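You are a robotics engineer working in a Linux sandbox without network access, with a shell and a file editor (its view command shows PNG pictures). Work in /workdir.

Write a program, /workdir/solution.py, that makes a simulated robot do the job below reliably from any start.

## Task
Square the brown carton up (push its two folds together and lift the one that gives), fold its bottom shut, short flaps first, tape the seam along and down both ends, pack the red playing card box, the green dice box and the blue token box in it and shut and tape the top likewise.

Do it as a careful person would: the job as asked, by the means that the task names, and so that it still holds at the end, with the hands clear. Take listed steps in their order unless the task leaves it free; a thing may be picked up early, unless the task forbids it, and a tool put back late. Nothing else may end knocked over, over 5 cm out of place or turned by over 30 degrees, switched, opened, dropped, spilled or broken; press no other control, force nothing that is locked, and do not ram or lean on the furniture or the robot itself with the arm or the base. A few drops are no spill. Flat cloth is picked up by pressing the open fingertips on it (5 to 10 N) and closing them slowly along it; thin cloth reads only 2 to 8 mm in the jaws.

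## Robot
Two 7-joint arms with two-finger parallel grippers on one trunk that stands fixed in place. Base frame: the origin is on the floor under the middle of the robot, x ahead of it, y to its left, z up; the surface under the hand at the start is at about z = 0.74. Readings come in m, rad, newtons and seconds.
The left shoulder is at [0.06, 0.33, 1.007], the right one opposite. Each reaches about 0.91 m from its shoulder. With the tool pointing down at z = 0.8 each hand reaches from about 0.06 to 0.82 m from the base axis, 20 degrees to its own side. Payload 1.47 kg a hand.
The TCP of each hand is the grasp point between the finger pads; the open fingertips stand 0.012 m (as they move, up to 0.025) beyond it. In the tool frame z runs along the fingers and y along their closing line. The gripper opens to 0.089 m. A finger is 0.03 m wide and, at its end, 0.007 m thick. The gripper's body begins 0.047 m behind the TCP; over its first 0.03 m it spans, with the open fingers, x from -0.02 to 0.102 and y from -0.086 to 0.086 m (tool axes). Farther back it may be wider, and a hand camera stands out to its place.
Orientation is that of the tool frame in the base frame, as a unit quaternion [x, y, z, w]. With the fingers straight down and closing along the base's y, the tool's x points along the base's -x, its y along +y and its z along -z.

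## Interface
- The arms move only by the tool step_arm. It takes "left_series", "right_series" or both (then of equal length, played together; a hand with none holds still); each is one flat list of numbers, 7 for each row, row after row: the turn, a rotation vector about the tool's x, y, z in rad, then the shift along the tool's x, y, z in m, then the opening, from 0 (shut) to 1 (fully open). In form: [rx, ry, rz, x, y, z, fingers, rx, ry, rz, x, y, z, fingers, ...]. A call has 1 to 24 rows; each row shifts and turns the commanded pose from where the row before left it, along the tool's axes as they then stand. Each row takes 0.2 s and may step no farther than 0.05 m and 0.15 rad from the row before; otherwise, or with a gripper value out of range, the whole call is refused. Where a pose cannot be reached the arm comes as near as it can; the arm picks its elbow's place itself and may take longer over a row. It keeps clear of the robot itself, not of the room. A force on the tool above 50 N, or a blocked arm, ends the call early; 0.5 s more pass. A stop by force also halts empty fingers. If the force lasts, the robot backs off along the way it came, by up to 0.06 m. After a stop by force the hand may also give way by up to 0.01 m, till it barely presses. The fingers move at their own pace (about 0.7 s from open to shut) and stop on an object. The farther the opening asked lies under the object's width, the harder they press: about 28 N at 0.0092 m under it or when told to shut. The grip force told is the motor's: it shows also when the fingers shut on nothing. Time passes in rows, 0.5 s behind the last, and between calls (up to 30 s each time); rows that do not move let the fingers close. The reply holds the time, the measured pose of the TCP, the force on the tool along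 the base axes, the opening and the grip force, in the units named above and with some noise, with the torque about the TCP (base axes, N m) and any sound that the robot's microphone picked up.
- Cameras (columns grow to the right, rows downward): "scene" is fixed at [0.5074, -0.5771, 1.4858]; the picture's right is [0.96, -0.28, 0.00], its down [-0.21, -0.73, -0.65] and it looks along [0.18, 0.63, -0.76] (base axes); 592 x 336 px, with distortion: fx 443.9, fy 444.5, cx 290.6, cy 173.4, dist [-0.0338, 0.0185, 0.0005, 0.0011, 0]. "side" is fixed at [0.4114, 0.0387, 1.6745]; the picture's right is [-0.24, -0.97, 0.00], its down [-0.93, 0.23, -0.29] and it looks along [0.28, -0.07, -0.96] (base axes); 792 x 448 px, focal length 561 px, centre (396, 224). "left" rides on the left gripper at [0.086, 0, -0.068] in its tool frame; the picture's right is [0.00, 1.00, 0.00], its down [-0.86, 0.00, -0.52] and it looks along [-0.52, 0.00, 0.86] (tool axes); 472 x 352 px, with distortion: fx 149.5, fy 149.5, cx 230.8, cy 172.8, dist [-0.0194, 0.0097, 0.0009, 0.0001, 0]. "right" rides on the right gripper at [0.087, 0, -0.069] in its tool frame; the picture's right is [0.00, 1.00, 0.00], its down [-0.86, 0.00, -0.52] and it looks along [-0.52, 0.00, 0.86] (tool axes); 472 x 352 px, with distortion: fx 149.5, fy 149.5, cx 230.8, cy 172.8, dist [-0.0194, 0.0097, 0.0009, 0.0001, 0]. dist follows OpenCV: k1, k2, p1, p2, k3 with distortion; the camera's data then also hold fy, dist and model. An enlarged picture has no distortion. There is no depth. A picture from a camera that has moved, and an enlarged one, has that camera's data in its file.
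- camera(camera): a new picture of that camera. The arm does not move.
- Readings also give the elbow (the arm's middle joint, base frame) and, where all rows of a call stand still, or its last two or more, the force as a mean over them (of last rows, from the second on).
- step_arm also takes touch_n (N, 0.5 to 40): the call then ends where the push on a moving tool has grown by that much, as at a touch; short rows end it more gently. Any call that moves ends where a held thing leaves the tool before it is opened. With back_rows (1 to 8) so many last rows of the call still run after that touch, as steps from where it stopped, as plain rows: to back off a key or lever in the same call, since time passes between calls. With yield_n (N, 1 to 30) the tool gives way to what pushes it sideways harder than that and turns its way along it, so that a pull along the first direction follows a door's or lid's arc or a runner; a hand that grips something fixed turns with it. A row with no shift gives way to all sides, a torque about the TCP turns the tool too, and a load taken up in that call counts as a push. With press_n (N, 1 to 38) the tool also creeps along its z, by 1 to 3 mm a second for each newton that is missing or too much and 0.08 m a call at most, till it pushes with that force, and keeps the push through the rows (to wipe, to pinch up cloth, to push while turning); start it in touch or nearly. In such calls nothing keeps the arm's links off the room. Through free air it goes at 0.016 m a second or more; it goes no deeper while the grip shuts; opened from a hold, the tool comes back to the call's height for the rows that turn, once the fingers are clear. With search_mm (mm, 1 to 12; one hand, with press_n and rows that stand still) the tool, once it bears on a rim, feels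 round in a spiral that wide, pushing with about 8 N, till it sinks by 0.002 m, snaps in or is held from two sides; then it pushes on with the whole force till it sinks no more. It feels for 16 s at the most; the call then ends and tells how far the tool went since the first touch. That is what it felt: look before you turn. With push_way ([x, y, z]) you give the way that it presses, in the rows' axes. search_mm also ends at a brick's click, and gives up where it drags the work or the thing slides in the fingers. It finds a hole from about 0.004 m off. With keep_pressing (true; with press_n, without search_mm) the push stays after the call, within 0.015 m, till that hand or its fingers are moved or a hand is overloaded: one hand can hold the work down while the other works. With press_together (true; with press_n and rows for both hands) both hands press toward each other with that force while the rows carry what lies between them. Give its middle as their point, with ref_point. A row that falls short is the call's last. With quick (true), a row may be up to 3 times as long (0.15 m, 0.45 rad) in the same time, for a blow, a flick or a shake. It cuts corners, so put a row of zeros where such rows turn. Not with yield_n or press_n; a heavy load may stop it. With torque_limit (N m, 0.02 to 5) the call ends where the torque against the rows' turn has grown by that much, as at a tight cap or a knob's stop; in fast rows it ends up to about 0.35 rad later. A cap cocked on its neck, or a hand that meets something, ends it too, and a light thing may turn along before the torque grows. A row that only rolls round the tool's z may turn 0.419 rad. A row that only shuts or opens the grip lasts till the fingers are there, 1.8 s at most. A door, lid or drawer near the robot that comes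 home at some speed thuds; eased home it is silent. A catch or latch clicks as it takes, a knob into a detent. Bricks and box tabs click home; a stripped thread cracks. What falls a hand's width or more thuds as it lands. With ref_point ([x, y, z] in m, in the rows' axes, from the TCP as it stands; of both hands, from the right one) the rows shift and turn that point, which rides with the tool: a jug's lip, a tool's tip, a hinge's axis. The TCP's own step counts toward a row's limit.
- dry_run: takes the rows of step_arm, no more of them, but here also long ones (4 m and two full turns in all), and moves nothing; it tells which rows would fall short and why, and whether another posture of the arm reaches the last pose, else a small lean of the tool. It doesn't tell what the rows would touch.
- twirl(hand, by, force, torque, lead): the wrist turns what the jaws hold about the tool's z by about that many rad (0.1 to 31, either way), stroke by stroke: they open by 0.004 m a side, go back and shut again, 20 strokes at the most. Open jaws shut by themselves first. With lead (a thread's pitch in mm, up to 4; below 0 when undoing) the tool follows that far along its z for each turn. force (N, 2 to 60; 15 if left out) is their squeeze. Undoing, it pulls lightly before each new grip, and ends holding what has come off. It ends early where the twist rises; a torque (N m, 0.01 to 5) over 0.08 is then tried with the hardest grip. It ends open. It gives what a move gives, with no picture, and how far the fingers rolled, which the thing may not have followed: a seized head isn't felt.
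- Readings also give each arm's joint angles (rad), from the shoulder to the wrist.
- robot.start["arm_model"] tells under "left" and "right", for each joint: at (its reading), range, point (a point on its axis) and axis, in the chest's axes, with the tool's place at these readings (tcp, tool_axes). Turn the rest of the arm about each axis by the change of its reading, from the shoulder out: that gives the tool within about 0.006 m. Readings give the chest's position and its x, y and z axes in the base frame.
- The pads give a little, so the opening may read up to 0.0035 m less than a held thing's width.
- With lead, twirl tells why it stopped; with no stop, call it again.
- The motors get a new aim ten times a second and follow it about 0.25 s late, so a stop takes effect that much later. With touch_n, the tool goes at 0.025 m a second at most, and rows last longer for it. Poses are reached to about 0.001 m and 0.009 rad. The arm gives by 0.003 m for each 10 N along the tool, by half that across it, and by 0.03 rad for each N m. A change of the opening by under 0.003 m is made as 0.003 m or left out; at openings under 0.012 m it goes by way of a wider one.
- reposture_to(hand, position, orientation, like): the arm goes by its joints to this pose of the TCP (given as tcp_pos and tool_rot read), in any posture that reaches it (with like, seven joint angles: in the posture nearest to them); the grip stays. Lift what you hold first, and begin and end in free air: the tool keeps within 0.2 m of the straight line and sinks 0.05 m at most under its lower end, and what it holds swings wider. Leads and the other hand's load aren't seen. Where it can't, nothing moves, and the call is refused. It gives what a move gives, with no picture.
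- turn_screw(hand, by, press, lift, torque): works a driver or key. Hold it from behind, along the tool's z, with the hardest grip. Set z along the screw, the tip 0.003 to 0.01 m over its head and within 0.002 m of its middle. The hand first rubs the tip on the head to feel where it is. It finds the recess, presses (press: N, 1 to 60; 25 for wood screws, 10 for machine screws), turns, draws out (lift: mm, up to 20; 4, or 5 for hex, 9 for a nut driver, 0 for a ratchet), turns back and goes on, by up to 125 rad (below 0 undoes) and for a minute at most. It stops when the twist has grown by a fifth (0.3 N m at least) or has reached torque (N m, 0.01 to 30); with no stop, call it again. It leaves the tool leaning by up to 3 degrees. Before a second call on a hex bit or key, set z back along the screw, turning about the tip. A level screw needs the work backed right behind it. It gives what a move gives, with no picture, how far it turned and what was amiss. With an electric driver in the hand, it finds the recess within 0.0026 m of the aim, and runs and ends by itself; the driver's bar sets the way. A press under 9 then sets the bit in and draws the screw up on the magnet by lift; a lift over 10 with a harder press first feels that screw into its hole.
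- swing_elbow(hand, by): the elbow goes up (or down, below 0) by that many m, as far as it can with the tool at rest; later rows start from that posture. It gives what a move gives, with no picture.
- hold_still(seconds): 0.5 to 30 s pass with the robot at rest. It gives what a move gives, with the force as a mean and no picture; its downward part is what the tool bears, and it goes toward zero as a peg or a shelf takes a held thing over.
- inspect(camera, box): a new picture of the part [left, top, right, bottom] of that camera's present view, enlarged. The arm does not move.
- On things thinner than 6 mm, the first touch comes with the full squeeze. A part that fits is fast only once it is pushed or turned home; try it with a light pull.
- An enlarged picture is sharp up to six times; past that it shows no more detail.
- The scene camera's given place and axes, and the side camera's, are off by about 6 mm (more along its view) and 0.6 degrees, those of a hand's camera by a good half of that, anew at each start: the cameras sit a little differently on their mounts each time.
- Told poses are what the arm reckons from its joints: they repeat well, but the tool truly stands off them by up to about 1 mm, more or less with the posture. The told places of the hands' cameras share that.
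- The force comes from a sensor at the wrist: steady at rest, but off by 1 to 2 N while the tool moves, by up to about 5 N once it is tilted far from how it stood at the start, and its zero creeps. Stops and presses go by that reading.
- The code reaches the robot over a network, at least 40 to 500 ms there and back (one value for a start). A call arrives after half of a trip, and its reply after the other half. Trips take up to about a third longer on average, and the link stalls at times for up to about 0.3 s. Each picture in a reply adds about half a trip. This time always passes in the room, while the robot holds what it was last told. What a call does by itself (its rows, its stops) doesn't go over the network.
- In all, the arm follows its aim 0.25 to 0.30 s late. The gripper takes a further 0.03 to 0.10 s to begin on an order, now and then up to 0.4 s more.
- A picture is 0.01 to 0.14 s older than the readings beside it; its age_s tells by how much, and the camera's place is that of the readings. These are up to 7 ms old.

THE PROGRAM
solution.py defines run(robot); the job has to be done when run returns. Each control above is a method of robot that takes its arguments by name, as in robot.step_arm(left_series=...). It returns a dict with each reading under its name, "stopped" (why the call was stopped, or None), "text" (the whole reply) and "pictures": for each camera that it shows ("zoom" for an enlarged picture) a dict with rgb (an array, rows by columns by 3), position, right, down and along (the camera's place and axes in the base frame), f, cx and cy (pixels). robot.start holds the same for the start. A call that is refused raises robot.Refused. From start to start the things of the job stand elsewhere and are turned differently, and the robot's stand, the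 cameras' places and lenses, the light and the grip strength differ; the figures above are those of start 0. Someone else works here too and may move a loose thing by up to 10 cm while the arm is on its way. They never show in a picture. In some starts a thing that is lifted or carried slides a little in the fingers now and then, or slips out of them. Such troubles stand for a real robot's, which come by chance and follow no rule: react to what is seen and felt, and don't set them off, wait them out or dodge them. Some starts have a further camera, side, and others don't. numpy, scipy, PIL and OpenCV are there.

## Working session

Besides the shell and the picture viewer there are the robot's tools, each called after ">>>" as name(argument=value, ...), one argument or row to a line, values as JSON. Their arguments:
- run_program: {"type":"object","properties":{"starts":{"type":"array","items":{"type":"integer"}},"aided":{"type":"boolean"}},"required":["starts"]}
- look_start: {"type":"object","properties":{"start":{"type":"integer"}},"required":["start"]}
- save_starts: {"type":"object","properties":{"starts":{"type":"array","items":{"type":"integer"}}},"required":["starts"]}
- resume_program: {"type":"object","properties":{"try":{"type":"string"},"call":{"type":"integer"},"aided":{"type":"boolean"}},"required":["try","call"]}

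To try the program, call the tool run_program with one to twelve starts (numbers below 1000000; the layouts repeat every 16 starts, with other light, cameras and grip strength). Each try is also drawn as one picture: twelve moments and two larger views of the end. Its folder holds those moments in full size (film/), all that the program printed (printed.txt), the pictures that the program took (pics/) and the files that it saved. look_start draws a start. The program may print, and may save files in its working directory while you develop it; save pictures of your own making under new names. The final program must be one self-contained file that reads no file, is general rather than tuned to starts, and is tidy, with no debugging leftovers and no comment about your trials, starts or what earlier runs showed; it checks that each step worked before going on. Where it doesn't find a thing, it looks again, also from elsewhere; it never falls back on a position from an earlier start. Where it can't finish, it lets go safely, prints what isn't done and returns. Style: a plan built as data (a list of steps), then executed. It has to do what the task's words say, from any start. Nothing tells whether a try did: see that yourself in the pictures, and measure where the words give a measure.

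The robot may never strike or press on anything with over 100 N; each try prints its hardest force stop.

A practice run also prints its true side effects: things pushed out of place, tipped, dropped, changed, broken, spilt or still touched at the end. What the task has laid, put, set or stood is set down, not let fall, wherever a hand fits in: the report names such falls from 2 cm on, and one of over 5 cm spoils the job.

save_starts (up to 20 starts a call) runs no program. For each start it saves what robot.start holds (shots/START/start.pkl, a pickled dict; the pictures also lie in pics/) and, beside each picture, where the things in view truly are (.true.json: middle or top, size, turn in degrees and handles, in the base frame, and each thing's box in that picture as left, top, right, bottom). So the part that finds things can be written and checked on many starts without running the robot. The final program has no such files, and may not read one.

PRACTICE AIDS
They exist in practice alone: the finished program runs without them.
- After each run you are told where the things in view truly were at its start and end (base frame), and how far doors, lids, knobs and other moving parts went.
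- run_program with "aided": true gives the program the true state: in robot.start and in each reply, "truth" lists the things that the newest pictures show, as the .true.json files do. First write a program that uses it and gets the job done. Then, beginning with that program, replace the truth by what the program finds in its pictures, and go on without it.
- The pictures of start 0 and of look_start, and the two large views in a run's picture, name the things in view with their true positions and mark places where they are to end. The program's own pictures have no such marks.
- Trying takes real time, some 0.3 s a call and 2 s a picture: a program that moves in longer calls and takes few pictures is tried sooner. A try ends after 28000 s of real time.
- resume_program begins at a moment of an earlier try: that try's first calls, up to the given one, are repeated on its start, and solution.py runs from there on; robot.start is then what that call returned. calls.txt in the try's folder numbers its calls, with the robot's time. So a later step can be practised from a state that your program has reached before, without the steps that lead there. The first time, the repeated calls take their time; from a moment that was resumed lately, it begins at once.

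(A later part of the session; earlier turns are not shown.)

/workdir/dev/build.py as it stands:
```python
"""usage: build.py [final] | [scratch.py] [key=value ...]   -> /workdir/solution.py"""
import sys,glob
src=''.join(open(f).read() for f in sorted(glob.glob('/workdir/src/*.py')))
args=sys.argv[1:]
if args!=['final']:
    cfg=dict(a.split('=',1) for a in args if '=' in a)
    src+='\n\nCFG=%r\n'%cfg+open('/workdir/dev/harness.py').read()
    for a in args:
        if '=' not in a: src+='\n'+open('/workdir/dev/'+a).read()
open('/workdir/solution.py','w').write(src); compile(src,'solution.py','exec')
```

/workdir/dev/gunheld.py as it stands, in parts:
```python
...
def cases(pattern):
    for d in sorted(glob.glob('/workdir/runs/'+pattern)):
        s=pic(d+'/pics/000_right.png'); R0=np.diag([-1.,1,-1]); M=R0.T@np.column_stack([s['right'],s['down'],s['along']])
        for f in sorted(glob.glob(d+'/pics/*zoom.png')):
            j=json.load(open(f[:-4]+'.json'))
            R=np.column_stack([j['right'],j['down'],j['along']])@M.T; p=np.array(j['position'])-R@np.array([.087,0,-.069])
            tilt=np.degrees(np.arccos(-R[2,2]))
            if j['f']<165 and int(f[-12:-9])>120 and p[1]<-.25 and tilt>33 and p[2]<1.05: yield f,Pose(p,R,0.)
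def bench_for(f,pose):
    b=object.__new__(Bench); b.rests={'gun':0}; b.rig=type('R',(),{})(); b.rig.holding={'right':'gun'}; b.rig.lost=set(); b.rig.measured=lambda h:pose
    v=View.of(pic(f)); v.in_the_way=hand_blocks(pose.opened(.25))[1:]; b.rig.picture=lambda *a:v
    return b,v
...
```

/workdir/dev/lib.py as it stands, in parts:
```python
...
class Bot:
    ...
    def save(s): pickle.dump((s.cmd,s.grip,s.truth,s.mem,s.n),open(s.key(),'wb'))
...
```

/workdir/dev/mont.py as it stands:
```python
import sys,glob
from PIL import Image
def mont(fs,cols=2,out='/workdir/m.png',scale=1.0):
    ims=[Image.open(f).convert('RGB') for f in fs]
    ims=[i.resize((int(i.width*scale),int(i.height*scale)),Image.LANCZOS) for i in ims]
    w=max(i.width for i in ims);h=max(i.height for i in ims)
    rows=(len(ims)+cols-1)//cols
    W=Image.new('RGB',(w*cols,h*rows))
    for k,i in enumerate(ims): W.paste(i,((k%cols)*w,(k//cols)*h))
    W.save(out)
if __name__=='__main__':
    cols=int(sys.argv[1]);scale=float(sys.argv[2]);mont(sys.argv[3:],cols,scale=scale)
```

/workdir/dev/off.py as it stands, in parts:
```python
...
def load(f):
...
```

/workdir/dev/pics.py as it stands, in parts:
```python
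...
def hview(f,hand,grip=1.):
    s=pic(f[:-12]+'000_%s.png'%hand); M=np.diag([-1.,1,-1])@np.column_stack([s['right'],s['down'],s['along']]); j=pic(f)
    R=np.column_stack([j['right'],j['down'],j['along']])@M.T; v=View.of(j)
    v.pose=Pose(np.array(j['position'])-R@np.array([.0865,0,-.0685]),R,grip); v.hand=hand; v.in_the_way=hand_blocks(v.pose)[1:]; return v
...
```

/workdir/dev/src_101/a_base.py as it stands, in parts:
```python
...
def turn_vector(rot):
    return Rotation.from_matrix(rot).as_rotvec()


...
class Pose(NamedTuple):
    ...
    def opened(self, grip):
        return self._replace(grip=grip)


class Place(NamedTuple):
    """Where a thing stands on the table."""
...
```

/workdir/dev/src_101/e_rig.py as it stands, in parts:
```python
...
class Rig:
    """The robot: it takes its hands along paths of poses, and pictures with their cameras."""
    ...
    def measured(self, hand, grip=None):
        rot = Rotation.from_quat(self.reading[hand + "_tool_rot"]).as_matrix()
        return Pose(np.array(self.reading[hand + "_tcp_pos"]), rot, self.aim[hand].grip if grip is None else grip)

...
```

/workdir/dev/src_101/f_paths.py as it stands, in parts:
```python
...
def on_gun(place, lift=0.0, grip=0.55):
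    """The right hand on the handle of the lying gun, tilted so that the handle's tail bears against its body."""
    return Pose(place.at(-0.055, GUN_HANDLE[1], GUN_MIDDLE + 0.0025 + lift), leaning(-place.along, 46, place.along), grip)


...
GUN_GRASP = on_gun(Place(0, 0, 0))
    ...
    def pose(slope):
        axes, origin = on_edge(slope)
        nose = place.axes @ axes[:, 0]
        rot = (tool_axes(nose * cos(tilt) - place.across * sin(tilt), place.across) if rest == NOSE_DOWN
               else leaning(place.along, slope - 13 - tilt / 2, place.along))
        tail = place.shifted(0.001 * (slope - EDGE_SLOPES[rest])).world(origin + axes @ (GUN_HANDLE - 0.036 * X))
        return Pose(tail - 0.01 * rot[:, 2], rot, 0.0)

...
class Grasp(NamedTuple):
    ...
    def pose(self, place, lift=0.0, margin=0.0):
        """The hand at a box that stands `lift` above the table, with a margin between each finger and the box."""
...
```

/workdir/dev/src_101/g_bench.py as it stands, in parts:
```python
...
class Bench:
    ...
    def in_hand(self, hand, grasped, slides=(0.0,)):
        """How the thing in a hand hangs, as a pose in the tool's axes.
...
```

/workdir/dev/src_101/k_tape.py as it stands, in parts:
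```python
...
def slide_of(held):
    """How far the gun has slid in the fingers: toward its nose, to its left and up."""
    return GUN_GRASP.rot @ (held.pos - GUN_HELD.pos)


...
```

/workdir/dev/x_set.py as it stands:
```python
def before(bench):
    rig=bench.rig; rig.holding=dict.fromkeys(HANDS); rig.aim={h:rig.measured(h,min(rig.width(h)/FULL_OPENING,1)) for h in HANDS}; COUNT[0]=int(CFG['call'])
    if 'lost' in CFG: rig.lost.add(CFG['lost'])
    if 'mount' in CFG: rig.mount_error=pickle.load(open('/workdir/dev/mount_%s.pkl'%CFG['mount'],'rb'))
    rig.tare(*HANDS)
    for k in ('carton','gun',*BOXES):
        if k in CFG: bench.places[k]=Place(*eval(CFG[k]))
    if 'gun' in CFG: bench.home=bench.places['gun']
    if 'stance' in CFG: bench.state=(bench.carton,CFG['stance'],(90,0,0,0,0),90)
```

```bash
cd /workdir; cat dev/harness.py; cat dev/idx.py; python - <<'E'
from PIL import Image
import json
fs=['187','195','235','242','243','248','253','260','264','266']
ims=[Image.open(f'/workdir/runs/101_start119/pics/{f}_zoom.png') for f in fs]
W=320;M=Image.new('RGB',(W*5,2*360))
for i,im in enumerate(ims):
    im.thumbnail((W,360));M.paste(im,(i%5*W,i//5*360))
M.save('/workdir/m.png')
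for f in fs:
    d=json.load(open(f'/workdir/runs/101_start119/pics/{f}_zoom.json'));print(f,{k:d[k] for k in d if k in('position','along')})
E
```

```text
import pickle, os, sys, time, glob, traceback
np.set_printoptions(precision=4, suppress=True, linewidth=170)
TRUTH={}; SEEN={}; COUNT=[0]; VIEWS=[]; BENCH=[None]; LOG=open('log.txt','w'); BRIEF=[]
def log(*a): print(COUNT[0],*a,file=LOG); LOG.flush()
def _note(r):
    for t in r.get('truth') or []:
        k=t['name'].replace('brown carton ',''); TRUTH[k]=t; SEEN[k]=COUNT[0]
_call=Rig.call
def _where():
    fs=[f for f in traceback.extract_stack() if f.name not in('_where','_call2','_rec','_mv2','play','move','call','<module>','shift','grip','run','perform','<lambda>','<listcomp>','_picture2','picture','wrapped') and f.filename==_call.__code__.co_filename]
    return '>'.join(f.name for f in fs[:3])+''
def _call2(s,name,**a):
    try: r=_call(s,name,**a)
    except s.robot.Refused as e: log('REFUSED',name,str(e)[:200]); COUNT[0]+=int(CFG.get('refcount',0)); raise
    COUNT[0]+=1; _note(r)
    if name not in('inspect','camera'):
        extra=[l for l in r['text'].split('\n') if not l.startswith(('t:','left_','right_','chest','left joints','right joints','stops so far'))]
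        hs=[h for h in HANDS if h+'_series' in a or a.get('hand')==h]
        log('t%.0f'%r['t'],_where(),*['%s F%s w%.1f/%.0f e%.1f sw%.0f q%s'%(h[0].upper(),np.round(s.force(h),1),1e3*s.width(h),r[h+'_grasp_force'],1e3*np.linalg.norm(s.measured(h).pos-s.aim[h].pos),s.arms[h].swivel(s.joints(h)),np.round(s.joints(h)[4:],1)) for h in hs],('TEXT '+' | '.join(extra)[:260]) if extra else '')
    return r
Rig.call=_call2
_picture=Rig.picture
def _picture2(s,hand,*a,**k):
    v=_picture(s,hand,*a,**k); v.pose=s.measured(hand); v.hand=hand; VIEWS.append(v); del VIEWS[:-8]; return v
Rig.picture=_picture2
def plain(o):
    if isinstance(o,(Pose,Place,Block,Fit,Grasp)): return ('@',type(o).__name__,[plain(x) for x in o])
    if isinstance(o,(Rig,Bench,Arm,View)): return ('@@',type(o).__name__,{k:plain(v) for k,v in o.__dict__.items() if k not in('robot','tones','unhidden','obstacles','troubles')})
    if isinstance(o,dict): return {k:plain(v) for k,v in o.items() if k not in('pictures','truth')}
    if isinstance(o,list) or type(o) is tuple and any(isinstance(x,Place) for x in o): return [plain(v) for v in o]
    return o
def rich(o):
    if isinstance(o,tuple) and len(o)==3 and isinstance(o[0],str) and o[0]=='@': return None if o[1]=='Grasp' and len(o[2])<6 else globals()[o[1]](*[rich(x) for x in o[2]])
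    if isinstance(o,tuple) and len(o)==3 and isinstance(o[0],str) and o[0]=='@@':
        x=object.__new__(globals()[o[1]]); x.__dict__.update(rich(o[2])); return x
    if isinstance(o,dict): return {k:rich(v) for k,v in o.items()}
    if isinstance(o,list): return [rich(v) for v in o]
    return o
def fresh(n=2): return {k:t for k,t in TRUTH.items() if SEEN[k]>COUNT[0]-n}
def keep(tag,views,**more):
    b=BENCH[0]
    pickle.dump(plain(dict(tag=tag,views=list(views),truth=fresh(len(views)),T=fresh(len(views)),bench={k:v for k,v in b.__dict__.items() if k!='rig'},**more)),open('shot_%04d_%s.pkl'%(COUNT[0],tag),'wb'))
exec(open('/workdir/dev/truth.py').read())
_fit=Bench.fit_carton
def _fit2(s,views,reach,turn,choices):
    t=time.process_time(); f=_fit(s,views,reach,turn,choices); keep('carton',views,args=[reach,turn,choices],fit=f)
    log('FIT',s.stance,'n%d'%len(views),'at',np.round(f.place,3),'sup %.2f'%f.support,dict(zip(choices,np.round(f.angles).astype(int).tolist())),carton_error(fresh(len(views)),s,f),'%.1fs'%(time.process_time()-t)); return f
Bench.fit_carton=_fit2
_sight=Bench.sight
def _sight2(s,name,*a,**k):
    r=_sight(s,name,*a,**k); keep(name,VIEWS[-1:]); T=fresh(1).get(NAMES[name])
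    log('SIGHT',name,r,'rest%d'%s.rests[name],np.round(s.places[name],3),'err',err(s.places[name],Place(*T['centre'][:2],T['yaw']),360 if name=='gun' else 180) if T else '?'); return r
Bench.sight=_sight2
def _sig(r): return np.r_[r['t']/100,r['left_tcp_pos'],r['right_tcp_pos']]
def run(robot):
    first=0; t0=time.time()
    if robot.start['t']>0.5:
        fs=glob.glob('/workdir/dev/st/*.st'); f=min(fs,key=lambda f:(round(np.linalg.norm(np.array(os.path.basename(f)[:-3].split('_'),float)-_sig(robot.start)),3),-os.path.getmtime(f)))
        f='/workdir/runs/'+CFG['state']+'.st' if 'state' in CFG else f
        bench,first,COUNT[0],tr=pickle.load(open(f,'rb')); bench=rich(bench); bench.rig.robot=robot; bench.rig.troubles=(Failure,robot.Refused); bench.packed=list(bench.packed); bench.rig.__dict__.setdefault('lost',set()); bench.__dict__.setdefault('home',bench.places.get('gun')); bench.rig.reading.update(robot.start); TRUTH.update(tr); SEEN.update(dict.fromkeys(tr,-9))
        log('resumed',os.path.basename(f),_sig(robot.start))
        for o,n in((bench,Bench(bench.rig)),):
            for k,v in n.__dict__.items(): o.__dict__.setdefault(k,v)
        bench.rig.obstacles=partial(bench.blocks,'carton','leaflet')
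    else: bench=Bench(Rig(robot))
    BENCH[0]=bench; _note(robot.start); first=int(CFG.get('first',first))
    globals()['ATTEMPTS']=int(CFG.get('tries',ATTEMPTS))
    try:
        if 'before' in globals(): before(bench)
        for i in range(first,len(PLAN)+1):
            pickle.dump((plain(bench),i,COUNT[0],TRUTH),open('/workdir/dev/st/'+'_'.join('%.4f'%x for x in _sig(bench.rig.reading))+'.st','wb'))
            pickle.dump((plain(bench),i,COUNT[0],TRUTH),open('%d.st'%i,'wb'))
            BRIEF.append('%d@%d'%(i,COUNT[0]))
            if i>=int(CFG.get('stop',len(PLAN))): break
            log('=====',i,PLAN[i].title)
            if not perform(bench,PLAN[i]): print('GAVE UP',i,PLAN[i].title); break
        if 'after' in globals(): after(bench)
    except Exception: print('CRASH',repr(sys.exc_info()[1])[:200],*['%s:%d'%(f.name,f.lineno) for f in traceback.extract_tb(sys.exc_info()[2])])
    print(' '.join(BRIEF),'t %.0f real %.0f'%(bench.rig.reading['t'],time.time()-t0))
_inhand=Bench.in_hand
def _inhand2(s,hand,grasped,*a):
    name=s.rig.holding[hand]; r=None
    try: r=_inhand(s,hand,grasped,*a); return r
    finally:
        p=s.rig.measured(hand); keep('held'+name,VIEWS[-1:],grasped=grasped); T=fresh(1).get(NAMES[name])
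        if r is not None:
            c=p.pos+p.rot@(r.pos+r.rot@((GUN_MIDDLE if name=='gun' else BOXES[name][2]/2)*Z))
            log('HELD',name,'slip',np.round(1e3*(grasped.rot@r.pos+grasped.pos-TABLE*Z),1),np.round(np.degrees(turn_vector(grasped.rot@r.rot)),1),'err',np.round(1e3*(c-T['centre']),1) if T else '?')
Bench.in_hand=_inhand2

_cg=choose_grasp
def choose_grasp(b,c):
    r=_cg(b,c); log('GRASP',c,'%.1f'%r[0],r[1] and '%s %s way %d tilt %d off %.3f in %d'%r[1]); return r

_letgo=let_go
def let_go(b):
    log('TROUBLE',repr(sys.exc_info()[1]),'<'.join('%s:%d'%(f.name,f.lineno) for f in traceback.extract_tb(sys.exc_info()[2])[:0:-1])); _letgo(b)
_ct=seam_is_taped
def seam_is_taped(b):
    r=_ct(b); keep('tape',VIEWS[-2:]); log('SEAM',r); return r
_me=mount_errors
def mount_errors(shots,outline):
    r=_me(shots,outline); keep('mount',[s[2] for s in shots],fits=[s[3] for s in shots]); log('MOUNT',*[np.round(1e3*r[h],1) for h in HANDS]); return r
_si=shows_inside
def shows_inside(b,c):
    r=_si(b,c); keep('inside'+c,VIEWS[-1:]); T=fresh(1).get(NAMES[c]); log('INSIDE',c,r,np.round(b.carton.local(b.places[c].at()),3),'true',T and np.round(b.carton.local(T['centre']),3)); return r
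_pe=Bench.pick_out_on_edge
def _pe2(s,views):
    t=time.process_time(); r=_pe(s,views); keep('edge',views); log('SIGHT edge',r,s.rests['gun'],np.round(s.places['gun'],3),'true',TRUTH.get('red tape gun',{}).get('handles'),'%.0fs'%(time.process_time()-t)); return r
Bench.pick_out_on_edge=_pe2
"""idx.py RUN t0 t1 -> list pictures between times; montage"""
import sys,glob,re
from mont import mont
d='/workdir/runs/'+sys.argv[1]; t0,t1=map(float,sys.argv[2:4])
calls=[l.split() for l in open(d+'/calls.txt')]; pics=sorted(glob.glob(d+'/pics/*zoom.png'),key=lambda f:int(re.findall(r'(\d+)_zoom',f)[0]))
ins=[c for c in calls if c[3]=='inspect']; out=[]
for c,p in zip(ins,pics):
    if t0<=float(c[1])<=t1: out.append(p); print(c[0],c[1],p.split('/')[-1],end=' | ')
mont(out,int(sys.argv[4]) if len(sys.argv)>4 else 5,scale=float(sys.argv[5]) if len(sys.argv)>5 else .5)
187 {'position': [0.4453, -0.2541, 1.154], 'along': [0.0119, -0.08, -0.9967]}
195 {'position': [0.3358, -0.4485, 1.0516], 'along': [0.964, 0.1269, -0.2335]}
235 {'position': [0.284, -0.0801, 1.0283], 'along': [0.9793, -0.0002, -0.2023]}
242 {'position': [0.4542, -0.0562, 1.0426], 'along': [-0.3898, -0.5038, -0.7708]}
243 {'position': [0.3821, -0.4581, 0.977], 'along': [0.8119, -0.5287, -0.2476]}
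248 {'position': [0.3304, -0.6655, 0.9258], 'along': [0.1948, 0.0016, -0.9809]}
253 {'position': [0.3211, -0.6652, 0.9079], 'along': [0.2604, 0.0043, -0.9655]}
260 {'position': [0.3261, -0.668, 0.9239], 'along': [0.2428, 0.0072, -0.97]}
264 {'position': [0.3239, -0.6651, 0.9084], 'along': [0.2558, -0.0005, -0.9668]}
266 {'position': [0.325, -0.6662, 0.9232], 'along': [0.2468, 0.0024, -0.9691]}
```

View /workdir/m.png

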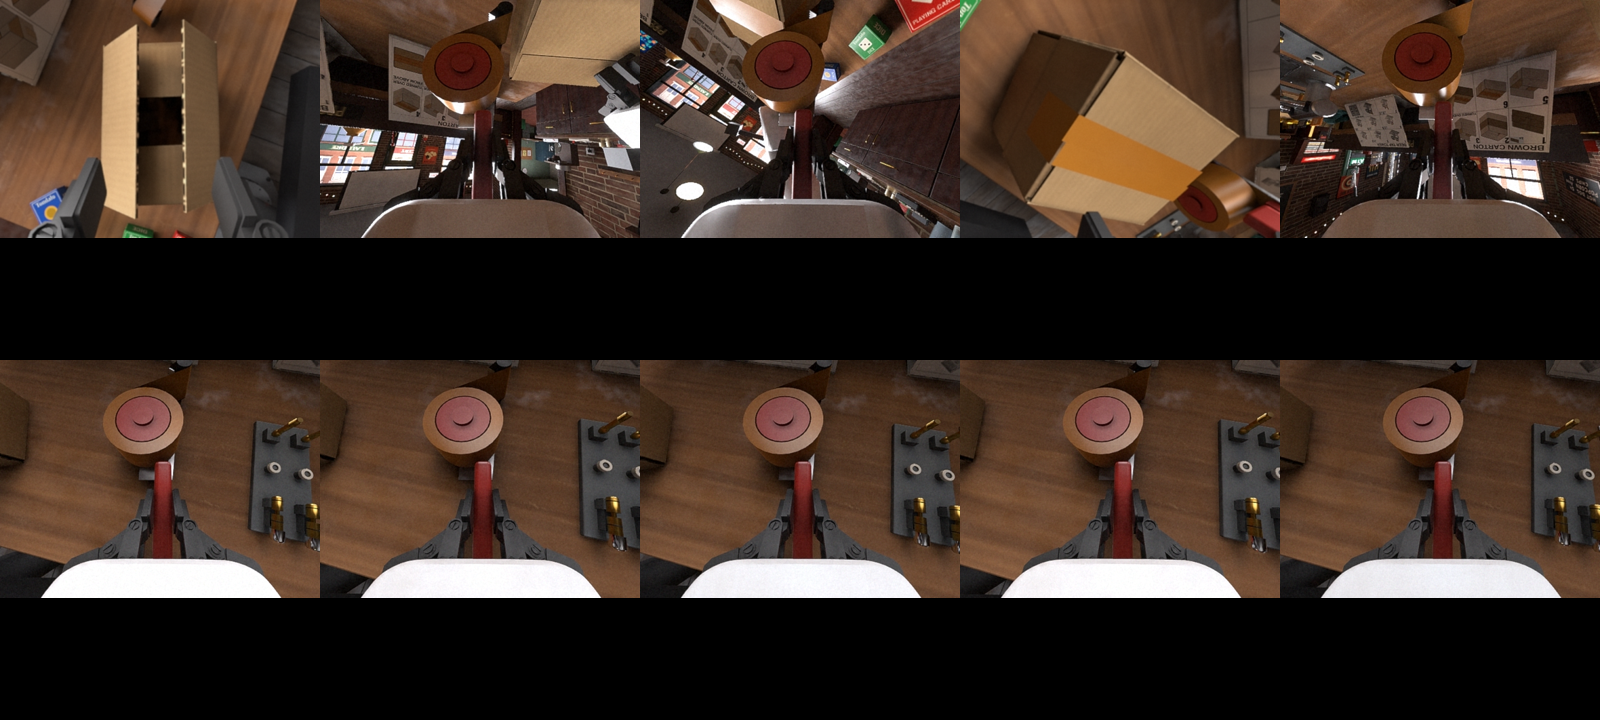

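```bash
cd /workdir; grep -n "GUN_GRASP\|GUN_HELD\|SKIM" src/*.py | grep -v k_tape; sed -n '/^def on_gun/,/^def on_tail/p' src/f_paths.py; sed -n '/^def skimming/,/^def [a-z_]*(.*NOPE/p' src/f_paths.py | head -60; cat dev/pics.py
```

```text
src/a_base.py:25:SKIM = 0.018     # the heavy tape gun is carried with its nose this high over whatever it would fall on
src/f_paths.py:117:GUN_GRASP = on_gun(Place(0, 0, 0))
src/f_paths.py:118:GUN_HELD = Pose((TABLE * Z - GUN_GRASP.pos) @ GUN_GRASP.rot, GUN_GRASP.rot.T, 0.0)
src/f_paths.py:125:    return carrying(held, place.at(height=SKIM + (GUN_ROLLER[0] + ROLLER_RADIUS) * sin(pitch)), axes)
def on_gun(place, lift=0.0, grip=0.55):
    """The right hand on the handle of the lying gun, tilted so that the handle's tail bears against its body."""
    return Pose(place.at(-0.055, GUN_HANDLE[1], GUN_MIDDLE + 0.0025 + lift), leaning(-place.along, 46, place.along), grip)


def carrying(held, origin, axes):
    """The hand's pose that gives a held thing an origin and axes."""
    rot = axes @ held.rot.T
    return Pose(origin - rot @ held.pos, rot, held.grip)


def taping(place, stance, held, along, height, lean, facing=0.0, push=0.0):
    """The right hand with the gun's roller at a point over the lid, the handle leaning the way it goes, to the left.

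    The pose allows for the arm's give under a push on a surface that faces up (0), right (90) or left (-90).
    """
    nose = -Z * cos(lean) + place.along * sin(lean)
    axes = np.column_stack([nose, np.cross(nose, place.across), -place.across])
    force = -push * (Z * cos(facing) + place.along * sin(facing))
    swing = place.along * cos(lean - 10) + Z * sin(lean - 10)
    give = force * (0.0008, 0.0008, 0.0004) + 0.0012 * swing * (swing @ force)
    return carrying(held, place.at(along, 0, MIDDLE[stance] + LID + height) + give - axes @ GUN_ROLLER, axes)


GUN_GRASP = on_gun(Place(0, 0, 0))
GUN_HELD = Pose((TABLE * Z - GUN_GRASP.pos) @ GUN_GRASP.rot, GUN_GRASP.rot.T, 0.0)
GUN_POINTS = edge_points([block._replace(rings=None) for block in gun_blocks()], 0.015)


def skimming(place, pitch, held):
    """The hand with the gun's middle over a place, its tail raised by an angle and its nose just clear of the table."""
    axes = turn_matrix(np.radians(pitch) * place.across) @ place.axes
    return carrying(held, place.at(height=SKIM + (GUN_ROLLER[0] + ROLLER_RADIUS) * sin(pitch)), axes)


def gun_way(arm, gun, carton, held, around):
    """Stands the gun on its nose over its own place and takes it, turning, to beside the carton and over any blocks around."""
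    steep = gun.shifted(0.03)._replace(yaw=yaw_of(gun.at() - arm.shoulder) + 60)
    ready, way = carton.shifted(END + 0.18, 0.02, 228), []
    for place, pitch in ([(gun.toward(steep, (pitch / 84) ** 3), pitch) for pitch in range(0, 85, 14)]
                         + [(steep.toward(ready, share), 90) for share in (0.25, 0.5, 0.75, 1)]):
        pose = arm.within_reach(skimming(place, pitch, held))
        points = (GUN_POINTS @ held.rot.T + held.pos) @ pose.rot.T + pose.pos
        lifts = (lift * Z for lift in np.arange(0, 0.25, 0.02))
        way.append(pose.moved(next((lift for lift in lifts if min(clearance(points + lift, around),
                                                                  hand_room(pose.moved(lift), around)) > 0.015), 0.25 * Z)))
    return way


def on_tail(place, side, raised_by, tilt, grip=0.0):
def skimming(place, pitch, held):
    """The hand with the gun's middle over a place, its tail raised by an angle and its nose just clear of the table."""
    axes = turn_matrix(np.radians(pitch) * place.across) @ place.axes
    return carrying(held, place.at(height=SKIM + (GUN_ROLLER[0] + ROLLER_RADIUS) * sin(pitch)), axes)


def gun_way(arm, gun, carton, held, around):
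    """Stands the gun on its nose over its own place and takes it, turning, to beside the carton and over any blocks around."""
    steep = gun.shifted(0.03)._replace(yaw=yaw_of(gun.at() - arm.shoulder) + 60)
    ready, way = carton.shifted(END + 0.18, 0.02, 228), []
    for place, pitch in ([(gun.toward(steep, (pitch / 84) ** 3), pitch) for pitch in range(0, 85, 14)]
                         + [(steep.toward(ready, share), 90) for share in (0.25, 0.5, 0.75, 1)]):
        pose = arm.within_reach(skimming(place, pitch, held))
        points = (GUN_POINTS @ held.rot.T + held.pos) @ pose.rot.T + pose.pos
        lifts = (lift * Z for lift in np.arange(0, 0.25, 0.02))
        way.append(pose.moved(next((lift for lift in lifts if min(clearance(points + lift, around),
                                                                  hand_room(pose.moved(lift), around)) > 0.015), 0.25 * Z)))
    return way


def on_tail(place, side, raised_by, tilt, grip=0.0):
    """The hand on the tail of the gun's handle, raised by an angle about the nose; `side` is -1 for a tipped gun."""
    tail = turn_matrix(np.radians(raised_by) * place.across) @ (-0.277 * place.along + 0.026 * Z)
    rot = leaning(-place.along, tilt, side * place.along)
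    return Pose(place.at(0.152, side * GUN_HANDLE[1], 0.004) + tail - 0.01 * rot[:, 2], rot, grip)


def on_roll(place, rest):
    """The hand across the roll of the gun that stands on edge, leaning over the end that is down."""
    axes, origin = on_edge(EDGE_SLOPES[rest])
    rot = leaning(place.along, 35) if rest == NOSE_DOWN else leaning(-place.along, 15)
    return Pose(place.world(origin + axes @ GUN_ROLL) - 0.032 * rot[:, 2], rot, 0.0)


def tail_way(arm, place, rest, tilt):
    """The hand's way to the tail of the gun that stands on edge, and on with it as the gun rolls forward."""
    def pose(slope):
        axes, origin = on_edge(slope)
        nose = place.axes @ axes[:, 0]
        rot = (tool_axes(nose * cos(tilt) - place.across * sin(tilt), place.across) if rest == NOSE_DOWN
               else leaning(place.along, slope - 13 - tilt / 2, place.along))
        tail = place.shifted(0.001 * (slope - EDGE_SLOPES[rest])).world(origin + axes @ (GUN_HANDLE - 0.036 * X))
        return Pose(tail - 0.01 * rot[:, 2], rot, 0.0)

    grasp, *rising = map(pose, np.linspace(EDGE_SLOPES[rest], 90 if rest == NOSE_DOWN else EDGE_SLOPES[NOSE_DOWN], 6))
    return [grasp.opened(0.65).moved(-back * grasp.rot[:, 2]) for back in (0.08, 0)] + list(map(arm.within_reach, rising))


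class Grasp(NamedTuple):
    """How a hand holds a box of some size."""
    hand: str
    size: tuple
    turn: float         # of the line that the fingers close along, against the box
    tilt: float         # of the hand about that line
    offset: float       # from the box's middle
    turn_inside: float  # of that line against the carton

    def pose(self, place, lift=0.0, margin=0.0):
        """The hand at a box that stands `lift` above the table, with a margin between each finger and the box."""
        place = place.shifted(turn=self.turn)
"""views from the pictures of final-build runs (hand pose rebuilt from the camera data)"""
from off import *
import json
def pic(f):
    j=json.load(open(f[:-4]+'.json')); j['rgb']=cv2.imread(f)[...,::-1].copy(); return j
def zooms(d): return sorted(glob.glob('/workdir/runs/'+d+'/pics/*zoom.png'))
def hview(f,hand,grip=1.):
    s=pic(f[:-12]+'000_%s.png'%hand); M=np.diag([-1.,1,-1])@np.column_stack([s['right'],s['down'],s['along']]); j=pic(f)
    R=np.column_stack([j['right'],j['down'],j['along']])@M.T; v=View.of(j)
    v.pose=Pose(np.array(j['position'])-R@np.array([.0865,0,-.0685]),R,grip); v.hand=hand; v.in_the_way=hand_blocks(v.pose)[1:]; return v
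def pair(fs):
    vs=[hview(f,h) for f,h in zip(fs,HANDS)]; w=vs[0].in_the_way+vs[1].in_the_way
    for v in vs: v.in_the_way=w
    return vs
def dirs(*pats): return [d.split('/')[-1] for p in pats for d in sorted(glob.glob('/workdir/runs/'+p))]
```

```bash
cd /workdir/dev; cat >> x_set.py <<'E'
    if 'hold' in CFG: rig.holding['right']=CFG['hold']; rig.aim['right']=rig.aim['right'].opened(0.0)
    if 'verbose' in CFG:
        _c=Rig.call
        def c(s,name,**a):
            r=_c(s,name,**a); print(COUNT[0],name,a.get('touch_n'),np.round(s.measured('right').pos,4),np.round(s.aim['right'].pos,4),np.round(s.reading['right_wrist_force'],1),np.round(s.reading['right_torque'],2),r.get('stopped')); return r
        Rig.call=c
E
python - <<'E'
from pics import *
for f in ['248','253','260','264','266','270']:
    v=hview('/workdir/runs/101_start119/pics/%s_zoom.png'%f,'right'); g=on_gun(Place(.401,-.65,0))
    print(f,np.round(v.pose.pos-g.pos,4),np.round(np.degrees(turn_vector(v.pose.rot@g.rot.T)),1))
E
ls ../runs/065_start39/*.st | tr '\n' ' '; python build.py x_set.py state=065_start39/10 call=205 carton=.451,-.286,-81 gun=.401,-.65,0 hold=gun verbose=1 stop=11 tries=2
```

```text
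248 [-0.0335  0.0012  0.0454] [0.1 3.7 0.3]
253 [-0.0355  0.0017  0.0266] [ 0.3 -0.1  0.4]
260 [-0.0325 -0.0006  0.0428] [0.5 0.9 0.2]
264 [-0.0332  0.0013  0.0271] [-0.   0.1  0.3]
266 [-0.0331  0.0009  0.042 ] [ 0.3  0.7 -0.2]
270 [-0.0337  0.0007  0.0285] [-0.3  0.3  0.5]
../runs/065_start39/0.st ../runs/065_start39/1.st ../runs/065_start39/10.st ../runs/065_start39/11.st ../runs/065_start39/12.st ../runs/065_start39/13.st ../runs/065_start39/14.st ../runs/065_start39/15.st ../runs/065_start39/16.st ../runs/065_start39/17.st ../runs/065_start39/18.st ../runs/065_start39/19.st ../runs/065_start39/2.st ../runs/065_start39/20.st ../runs/065_start39/21.st ../runs/065_start39/22.st ../runs/065_start39/23.st ../runs/065_start39/24.st ../runs/065_start39/25.st ../runs/065_start39/3.st ../runs/065_start39/4.st ../runs/065_start39/5.st ../runs/065_start39/6.st ../runs/065_start39/7.st ../runs/065_start39/8.st ../runs/065_start39/9.st 
```

>>> resume_program(
  try="101_start119",
  call=205,
  aided=true,
)

```text
start 119: the program ran to its end; ended at 527 s after 16 calls; force stops 0; side effects: prize tape gun is still touched; picture: runs/102_start119/film.png
truly, at the start (base frame, m): brown carton middle [0.555, -0.326, 0.742], turned -104.0 degrees; red playing card box middle [0.376, -0.234, 0.75], turned 163.0 degrees; brown carton inside top [0.517, -0.316, 0.813], turned -104.0 degrees; green dice box middle [0.509, -0.161, 0.758], turned 175.0 degrees; blue token box middle [0.622, -0.101, 0.756], turned -142.0 degrees; brown carton back bottom flap middle [0.441, -0.441, 0.751], turned to 0.0 degrees (shut 90.0, open 0.0); brown carton right bottom flap middle [0.438, -0.471, 0.744], turned to -0.0 degrees (shut 90.0, open 0.0); red tape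 gun middle [0.401, -0.65, 0.769], turned 0.0 degrees; brown carton back wall middle [0.52, -0.462, 0.751], turned to 178.0 degrees (shut 90.0, open 0.0); brown carton right wall middle [0.513, -0.491, 0.744], turned to 2.0 degrees (shut 90.0, open 0.0); brown carton front bottom flap middle [0.476, -0.306, 0.742], turned to 0.0 degrees (shut 90.0, open 0.0); brown carton back top flap middle [0.599, -0.482, 0.751], turned to 0.0 degrees (shut 90.0, open 0.0); brown carton right top flap middle [0.588, -0.51, 0.744], turned to -0.0 degrees (shut 90.0, open 0.0); brown carton left bottom flap middle [0.487, -0.278, 0.748], turned to 0.0 degrees (shut 90.0, open 0.0); brown carton left wall middle [0.562, -0.297, 0.748], turned to 2.0 degrees (shut 90.0, open 0.0)
truly, at the end (base frame, m): brown carton middle [0.38, -0.297, 0.856], turned -81.0 degrees; red playing card box middle [0.375, -0.044, 0.75], turned 163.0 degrees; brown carton inside top [0.451, -0.286, 0.896], turned -81.0 degrees; green dice box middle [0.463, -0.063, 0.758], turned 173.0 degrees; blue token box middle [0.622, -0.101, 0.756], turned -142.0 degrees; red tape gun middle [0.4, -0.651, 0.773], turned 0.0 degrees; valve spool middle [0.301, -0.838, 0.764], turned -102.0 degrees; white washer middle [0.381, -0.856, 0.758], turned 78.0 degrees; brown carton left bottom flap middle [0.441, -0.218, 0.898], turned to 90.0 degrees (shut 90.0, open 0.0); valve spool middle [0.29, -0.889, 0.764], turned -102.0 degrees; brown carton left wall middle [0.434, -0.183, 0.856], turned to 92.0 degrees (shut 90.0, open 0.0); faucet lever middle [0.445, -0.87, 0.771], turned -102.0 degrees; brown carton front bottom flap middle [0.415, -0.292, 0.902], turned to 90.3 degrees (shut 90.0, open 0.0); white washer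 middle [0.37, -0.907, 0.758], turned 78.0 degrees; brown carton back bottom flap middle [0.485, -0.275, 0.902], turned to 90.3 degrees (shut 90.0, open 0.0); faucet lever middle [0.434, -0.92, 0.771], turned -102.0 degrees
truly, parts that move: brown carton back bottom flap turns from 90 (shut) to 0 (open) degrees: 0 at the start, 0 to 90.3 on the way, 90.3 at the end; brown carton right bottom flap turns from 90 (shut) to 0 (open) degrees: -0 at the start, -0 to 165.1 on the way, 90 at the end; brown carton back wall turns from 90 (shut) to 0 (open) degrees: 178 at the start, 45 to 178 on the way, 88 at the end; brown carton right wall turns from 90 (shut) to 0 (open) degrees: 2 at the start, 2 to 135 on the way, 92 at the end; brown carton front bottom flap turns from 90 (shut) to 0 (open) degrees: 0 at the start, 0 to 90.4 on the way, 90.3 at the end; brown carton back top flap turns from 90 (shut) to 0 (open) degrees: 0 at the start, -0.2 to 2.6 on the way, 0.6 at the end; brown carton right top flap turns from 90 (shut) to 0 (open) degrees: -0 at the start, -0 to -0 on the way, -0 at the end; brown carton left bottom flap turns from 90 (shut) to 0 (open) degrees: 0 at the start, 0 to 166.3 on the way, 90 at the end
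 0.8158] [ 0.7  0.1 -4.3] [-0.02  0.46  0.  ] None
207 reposture_to None [ 0.3138 -0.6661  0.8161] [ 0.3142 -0.6658  0.8158] [ 0.5  0.  -4.6] [-0.01  0.47 -0.01] None
208 reposture_to None [ 0.3137 -0.6653  0.8153] [ 0.3138 -0.6661  0.8161] [ 0.3 -0.2 -4.5] [0.01 0.46 0.01] None
209 reposture_to None [ 0.3145 -0.6655  0.816 ] [ 0.3137 -0.6653  0.8153] [ 0.2 -0.2 -4.3] [0.   0.46 0.01] None
210 step_arm None [ 0.3154 -0.6674  0.8164] [ 0.3157 -0.6668  0.8165] [ 0.4  0.  -4.4] [-0.01  0.47  0.  ] None
211 inspect None [ 0.3154 -0.6674  0.8164] [ 0.3154 -0.6674  0.8164] [ 0.4  0.  -4.4] [-0.01  0.47  0.  ] None
212 step_arm 12 [ 0.3143 -0.6669  0.794 ] [ 0.3143 -0.6664  0.7815] [-0.1  0.4 -2.1] [0.02 0.32 0.05] stopped in row 7 (right hand): the force on the tool changed by as much as was asked; the commanded pose now lies on the row's line, as far along as the tool got
213 step_arm 3 [ 0.3144 -0.6667  0.7939] [ 0.3143 -0.6664  0.7635] [ 0.3  0.3 -3.1] [0.   0.39 0.02] stopped in row 2 (right hand): the force on the tool changed by as much as was asked; the commanded pose now lies on the row's line, as far along as the tool got
put the gun back: the tape gun meets something on its way down
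214 step_arm None [ 0.3133 -0.6663  0.797 ] [ 0.3132 -0.6661  0.7975] [ 0.3 -0.2 -4.4] [0.01 0.46 0.02] None
215 step_arm None [ 0.3135 -0.6663  0.7969] [ 0.3132 -0.6661  0.7975] [ 0.4 -0.2 -4.6] [0.01 0.47 0.01] None
216 inspect None [ 0.3135 -0.6663  0.7969] [ 0.3132 -0.6661  0.7975] [ 0.4 -0.2 -4.6] [0.01 0.47 0.01] None
217 step_arm None [ 0.3158 -0.6662  0.8147] [ 0.3157 -0.6666  0.8148] [ 0.6 -0.2 -4.3] [0.01 0.48 0.01] None
218 inspect None [ 0.3158 -0.6662  0.8147] [ 0.3158 -0.6662  0.8147] [ 0.6 -0.2 -4.3] [0.01 0.48 0.01] None
219 step_arm 12 [ 0.3144 -0.6671  0.7937] [ 0.3146 -0.666   0.7815] [ 0.  -0.5 -3.5] [0.06 0.46 0.03] stopped in row 7 (right hand): the force on the tool changed by as much as was asked; the commanded pose now lies on the row's line, as far along as the tool got
220 step_arm 3 [ 0.3149 -0.6667  0.7934] [ 0.3146 -0.666   0.7635] [ 0.5  0.  -2.8] [-0.01  0.37  0.03] stopped in row 2 (right hand): the force on the tool changed by as much as was asked; the commanded pose now lies on the row's line, as far along as the tool got
put the gun back: the tape gun meets something on its way down
221 step_arm None [ 0.3141 -0.6675  0.7976] [ 0.3143 -0.667   0.7979] [ 0.5 -0.2 -4.4] [0.01 0.49 0.02] None
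GAVE UP 10 put the gun back
10@205 t 527 real 87
```

```bash
cd /workdir/dev; python build.py final; cat gunheld.py; cat off.py; grep HELD ../runs/102_start119/log.txt; nproc; uptime
```

```text
"""re-run in_hand on the gun pictures of final builds"""
from off import *
import json,glob,time
def pic(f):
    j=json.load(open(f[:-4]+'.json')); j['rgb']=cv2.imread(f)[...,::-1].copy(); return j
def cases(pattern):
    for d in sorted(glob.glob('/workdir/runs/'+pattern)):
        s=pic(d+'/pics/000_right.png'); R0=np.diag([-1.,1,-1]); M=R0.T@np.column_stack([s['right'],s['down'],s['along']])
        for f in sorted(glob.glob(d+'/pics/*zoom.png')):
            j=json.load(open(f[:-4]+'.json'))
            R=np.column_stack([j['right'],j['down'],j['along']])@M.T; p=np.array(j['position'])-R@np.array([.087,0,-.069])
            tilt=np.degrees(np.arccos(-R[2,2]))
            if j['f']<165 and int(f[-12:-9])>120 and p[1]<-.25 and tilt>33 and p[2]<1.05: yield f,Pose(p,R,0.)
def bench_for(f,pose):
    b=object.__new__(Bench); b.rests={'gun':0}; b.rig=type('R',(),{})(); b.rig.holding={'right':'gun'}; b.rig.lost=set(); b.rig.measured=lambda h:pose
    v=View.of(pic(f)); v.in_the_way=hand_blocks(pose.opened(.25))[1:]; b.rig.picture=lambda *a:v
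    return b,v
if __name__=='__main__':
    last=[None]; _r=Outline.refine
    def r(s,*a,**k): last[0]=_r(s,*a,**k); return last[0]
    Outline.refine=r
    for pat in sys.argv[1:]:
        row={}
        for f,pose in cases(pat):
            b,v=bench_for(f,pose)
            with suppress(Failure): b.in_hand('right',GUN_GRASP)
            q=last[0]; row.setdefault(f.split('/')[-3],[]).append('%s %.2f x%+.0f d%+.0f'%(f[-12:-9],q.support,1e3*q.place.x,q.angles[0]))
        for k,v in row.items(): print(k,' | '.join(v))
"""offline helpers: from off import *"""
import glob,pickle,time,sys
exec(''.join(open(f).read() for f in sorted(glob.glob('/workdir/src/*.py'))))
exec(open('/workdir/dev/truth.py').read())
_h=open('/workdir/dev/harness.py').read(); exec(_h[_h.index('def rich'):_h.index('def fresh')])
np.set_printoptions(precision=4, suppress=True, linewidth=170)
def load(f):
    d=rich(pickle.load(open(f,'rb')))
    if 'bench' in d:
        b=Bench(object.__new__(Rig)); b.__dict__.update(d['bench']); b.rig.lost=set(); d['bench']=b; return d
    V=[]
    for v in d['views']:
        w=View(v['rgb'],v['position'],v['axes'],v['focal'],v['centre']-0.5,hand_blocks(Pose(*v['pose']))[1:])
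        w.pose=Pose(*v['pose']); w.hand=v.get('hand'); V.append(w)
    d['views']=V; return d
def shots(pat): return sorted(glob.glob('/workdir/runs/'+pat+'.pkl'))
def tplace(T,k):
    if k=='flat':
        if 'brown carton' in T: k='brown carton'
        else:
            p=Place(*T['inside']['top'][:2],T['inside']['yaw']); return p.shifted(0,0.0395)
    k=NAMES.get(k,k)
    return Place(*T[k]['centre'][:2],T[k]['yaw'])
def draw(view,o=None,place=None,angles=None,k=1,col=(0,255,255)):
    im=cv2.resize(np.ascontiguousarray(view.rgb[...,::-1]).astype(np.uint8),None,fx=k,fy=k,interpolation=cv2.INTER_CUBIC)
    if o is not None:
        B,P,_=o.placed(place,o.angles if angles is None else angles)
        for p in view.project(P[view.shows(P,B)]): cv2.circle(im,tuple(int(x) for x in np.round(((p+0.5)*k-0.5)*16)),16,col,-1,cv2.LINE_AA,4)
    return im
def mont(ims,cols=2,out='/workdir/m.png'):
    h=max(i.shape[0] for i in ims); w=max(i.shape[1] for i in ims); R=(len(ims)+cols-1)//cols; M=np.zeros((h*R,w*cols,3),np.uint8)
    for n,i in enumerate(ims): M[n//cols*h:n//cols*h+i.shape[0],n%cols*w:n%cols*w+i.shape[1]]=i
    cv2.imwrite(out,M)
def show_fit(d,k=1,fit=None):
    b=d['bench']; f=fit or d['fit']; a=b.angles.copy(); a[list(d['args'][2])]=f.angles
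    o=Outline(lambda:carton_blocks(b.stance,a[0],a[1:],b.lower))
    return [draw(v,o,f.place,k=k) for v in d['views']]
cv2.setNumThreads(1)
206 HELD gun slip [ 32.2  -0.2 -24.2] [-0.  -1.9 -0.3] err [-0.7  0.2 -2.9]
211 HELD gun slip [ 31.7  -0.1 -24.1] [-0.  -1.3 -0.3] err [-0.4 -0.4 -1.6]
216 HELD gun slip [ 31.6  -0.  -23.5] [-0.  -1.2 -0.1] err [ 0.3 -0.7 -1.6]
218 HELD gun slip [ 31.4  -0.5 -24. ] [-0.  -1.  -0.1] err [ 0.1 -0.4 -1.9]
2
 22:32:40 up 1 day,  1:45,  0 users,  load average: 0.00, 0.00, 0.01
```

```bash
cd /workdir/dev; cat > held2.py <<'E'
from gunheld import *
for pat in sys.argv[1:]:
    row={}
    for f,pose in cases(pat):
        b,v=bench_for(f,pose)
        try: s=np.round(1e3*slide_of(b.in_hand('right',GUN_GRASP,(0,.03,.06)))).astype(int)
        except Failure: s='-'
        row.setdefault(f.split('/')[-3],[]).append('%s %s'%(f[-12:-9],s))
    for k,v in row.items(): print(k,' | '.join(v[:16]))
E
sed -i 's/p\[1\]<-.25 and tilt/tilt/' gunheld.py; time (python held2.py '101_start11[2345]' & python held2.py '101_start11[6789]'; wait); python idx.py 101_start118 640 1030 8 .33
```

```text
101_start112 161 - | 168 [2 0 0] | 182 [2 0 0] | 217 [ 3 -2  0] | 225 [ 3 -1  0] | 233 [ 1 -1  1] | 396 [-14  -5 -26] | 402 [ 2 -1  2] | 418 [ 2 -1  2] | 450 [ 2 -2  3] | 458 [ 2 -1  2] | 461 [ 2 -2  3]
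101_start113 142 [-25  -6 -16] | 150 [ 0  1 -3] | 165 [ 0  1 -3] | 201 [ 0  1 -2] | 209 [ 6  1 -4] | 218 [ 4  1 -4] | 262 - | 402 - | 408 [ 0  2 -5] | 426 [-1  1 -4] | 460 [-1  1 -3] | 468 [ 7  1 -6] | 474 [ 5  1 -6]
101_start114 141 - | 149 [0 0 2] | 162 [0 0 3] | 196 [-1  0  3] | 205 [0 0 2] | 209 [-1  0  3] | 376 [-21   2 -30] | 382 [0 0 2] | 395 [0 0 2] | 428 [-1  0  2] | 436 [0 0 1] | 440 [-1  0  2]
101_start115 143 [ 65 -15 -21] | 151 [-1  3 -3] | 166 [-1  1 -1] | 205 [-1  1 -2] | 213 [ 0  1 -3] | 218 [-1  1 -2] | 392 [-23 -17 -28] | 398 [ 0  2 -2] | 413 [-1  1 -2] | 450 [ 1  0 -3] | 458 [ 1  1 -3] | 462 [-1  1 -2]
101_start116 140 [-18   3 -33] | 147 [2 2 2] | 162 [2 2 2] | 198 [3 2 2] | 206 [3 2 1] | 213 [2 1 3] | 402 [-18   2 -33] | 409 [3 2 2] | 423 [3 2 2] | 457 [5 1 1] | 464 [4 2 1] | 468 [3 2 3]
101_start117 141 [-18   1 -31] | 148 [ 4 -4  3] | 167 [ 3 -4  4] | 205 [ 4 -5  3] | 214 [ 4 -4  3] | 220 [ 3 -3  4] | 389 [-19   1 -30] | 396 [ 4 -4  3] | 415 [ 4 -4  3] | 452 [ 5 -5  3] | 459 [ 5 -4  3] | 464 [ 3 -3  4]
101_start118 142 [-21 -14 -26] | 149 [1 4 7] | 169 [1 3 8] | 206 [1 2 8] | 215 [2 3 7] | 220 [1 4 8] | 390 [-21   5 -27] | 396 [1 3 7] | 435 [-1  3  8] | 439 [-1  4  8] | 452 [-19 -14 -28] | 464 [-17 -15 -30] | 469 [1 4 8] | 474 [0 4 8] | 485 [-21   5 -27] | 491 [0 3 6]
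101_start119 173 [ 51  -6 -15] | 180 [ 23   0 -22] | 235 [ 23  -2 -19] | 243 [ 29   1 -21] | 248 [ 33   0 -21] | 253 [ 33   0 -21] | 260 [ 33   0 -21] | 264 [ 33   0 -22] | 266 [ 33   0 -21] | 270 [ 33   0 -21] | 273 [ 33   0 -22] | 277 [ 33   0 -22] | 279 [ 32   0 -22] | 283 [ 33   0 -22] | 285 [ 32   0 -22] | 289 [ 33   0 -22]
334 651.9 382_zoom.png | 335 652.0 383_zoom.png | 340 662.3 388_zoom.png | 342 664.0 390_zoom.png | 348 679.1 396_zoom.png | 355 687.5 404_zoom.png | 359 693.9 408_zoom.png | 368 709.7 417_zoom.png | 369 710.8 418_zoom.png | 373 724.5 423_zoom.png | 374 724.6 424_zoom.png | 375 729.5 425_zoom.png | 379 738.0 429_zoom.png | 381 740.1 431_zoom.png | 385 747.1 435_zoom.png | 389 751.9 439_zoom.png | 394 758.4 445_zoom.png | 399 768.7 450_zoom.png | 401 770.4 452_zoom.png | 408 782.9 459_zoom.png | 411 788.1 462_zoom.png | 413 790.3 464_zoom.png | 417 797.5 469_zoom.png | 422 802.9 474_zoom.png | 427 809.8 479_zoom.png | 431 816.0 483_zoom.png | 433 817.9 485_zoom.png | 439 832.5 491_zoom.png | 445 840.2 498_zoom.png | 446 840.6 499_zoom.png | 447 841.4 500_zoom.png | 451 847.6 504_zoom.png | 452 848.1 505_zoom.png | 453 848.9 506_zoom.png | 456 853.0 509_zoom.png | 460 860.5 513_zoom.png | 461 860.9 514_zoom.png | 462 861.8 515_zoom.png | 466 868.4 519_zoom.png | 467 868.8 520_zoom.png | 468 869.5 521_zoom.png | 471 873.0 524_zoom.png | 474 879.6 527_zoom.png | 475 880.0 528_zoom.png | 476 880.8 529_zoom.png | 480 887.4 534_zoom.png | 481 887.8 535_zoom.png | 482 888.6 536_zoom.png | 485 892.5 539_zoom.png | 488 899.0 542_zoom.png | 489 899.4 543_zoom.png | 490 900.2 544_zoom.png | 494 907.3 548_zoom.png | 495 907.7 549_zoom.png | 496 908.5 550_zoom.png | 503 919.9 557_zoom.png | 537 976.9 592_zoom.png | 543 994.7 599_zoom.png | 544 995.3 600_zoom.png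 | 549 1007.9 605_zoom.png | 554 1015.0 610_zoom.png | 558 1023.7 614_zoom.png | 559 1023.8 615_zoom.png | 560 1024.4 616_zoom.png | 561 1024.5 617_zoom.png | /workdir/dev/gunheld.py:12: RuntimeWarning: invalid value encountered in arccos
  tilt=np.degrees(np.arccos(-R[2,2]))
/workdir/dev/gunheld.py:12: RuntimeWarning: invalid value encountered in arccos
  tilt=np.degrees(np.arccos(-R[2,2]))

real	0m58.427s
user	1m26.259s
sys	0m3.641s
```

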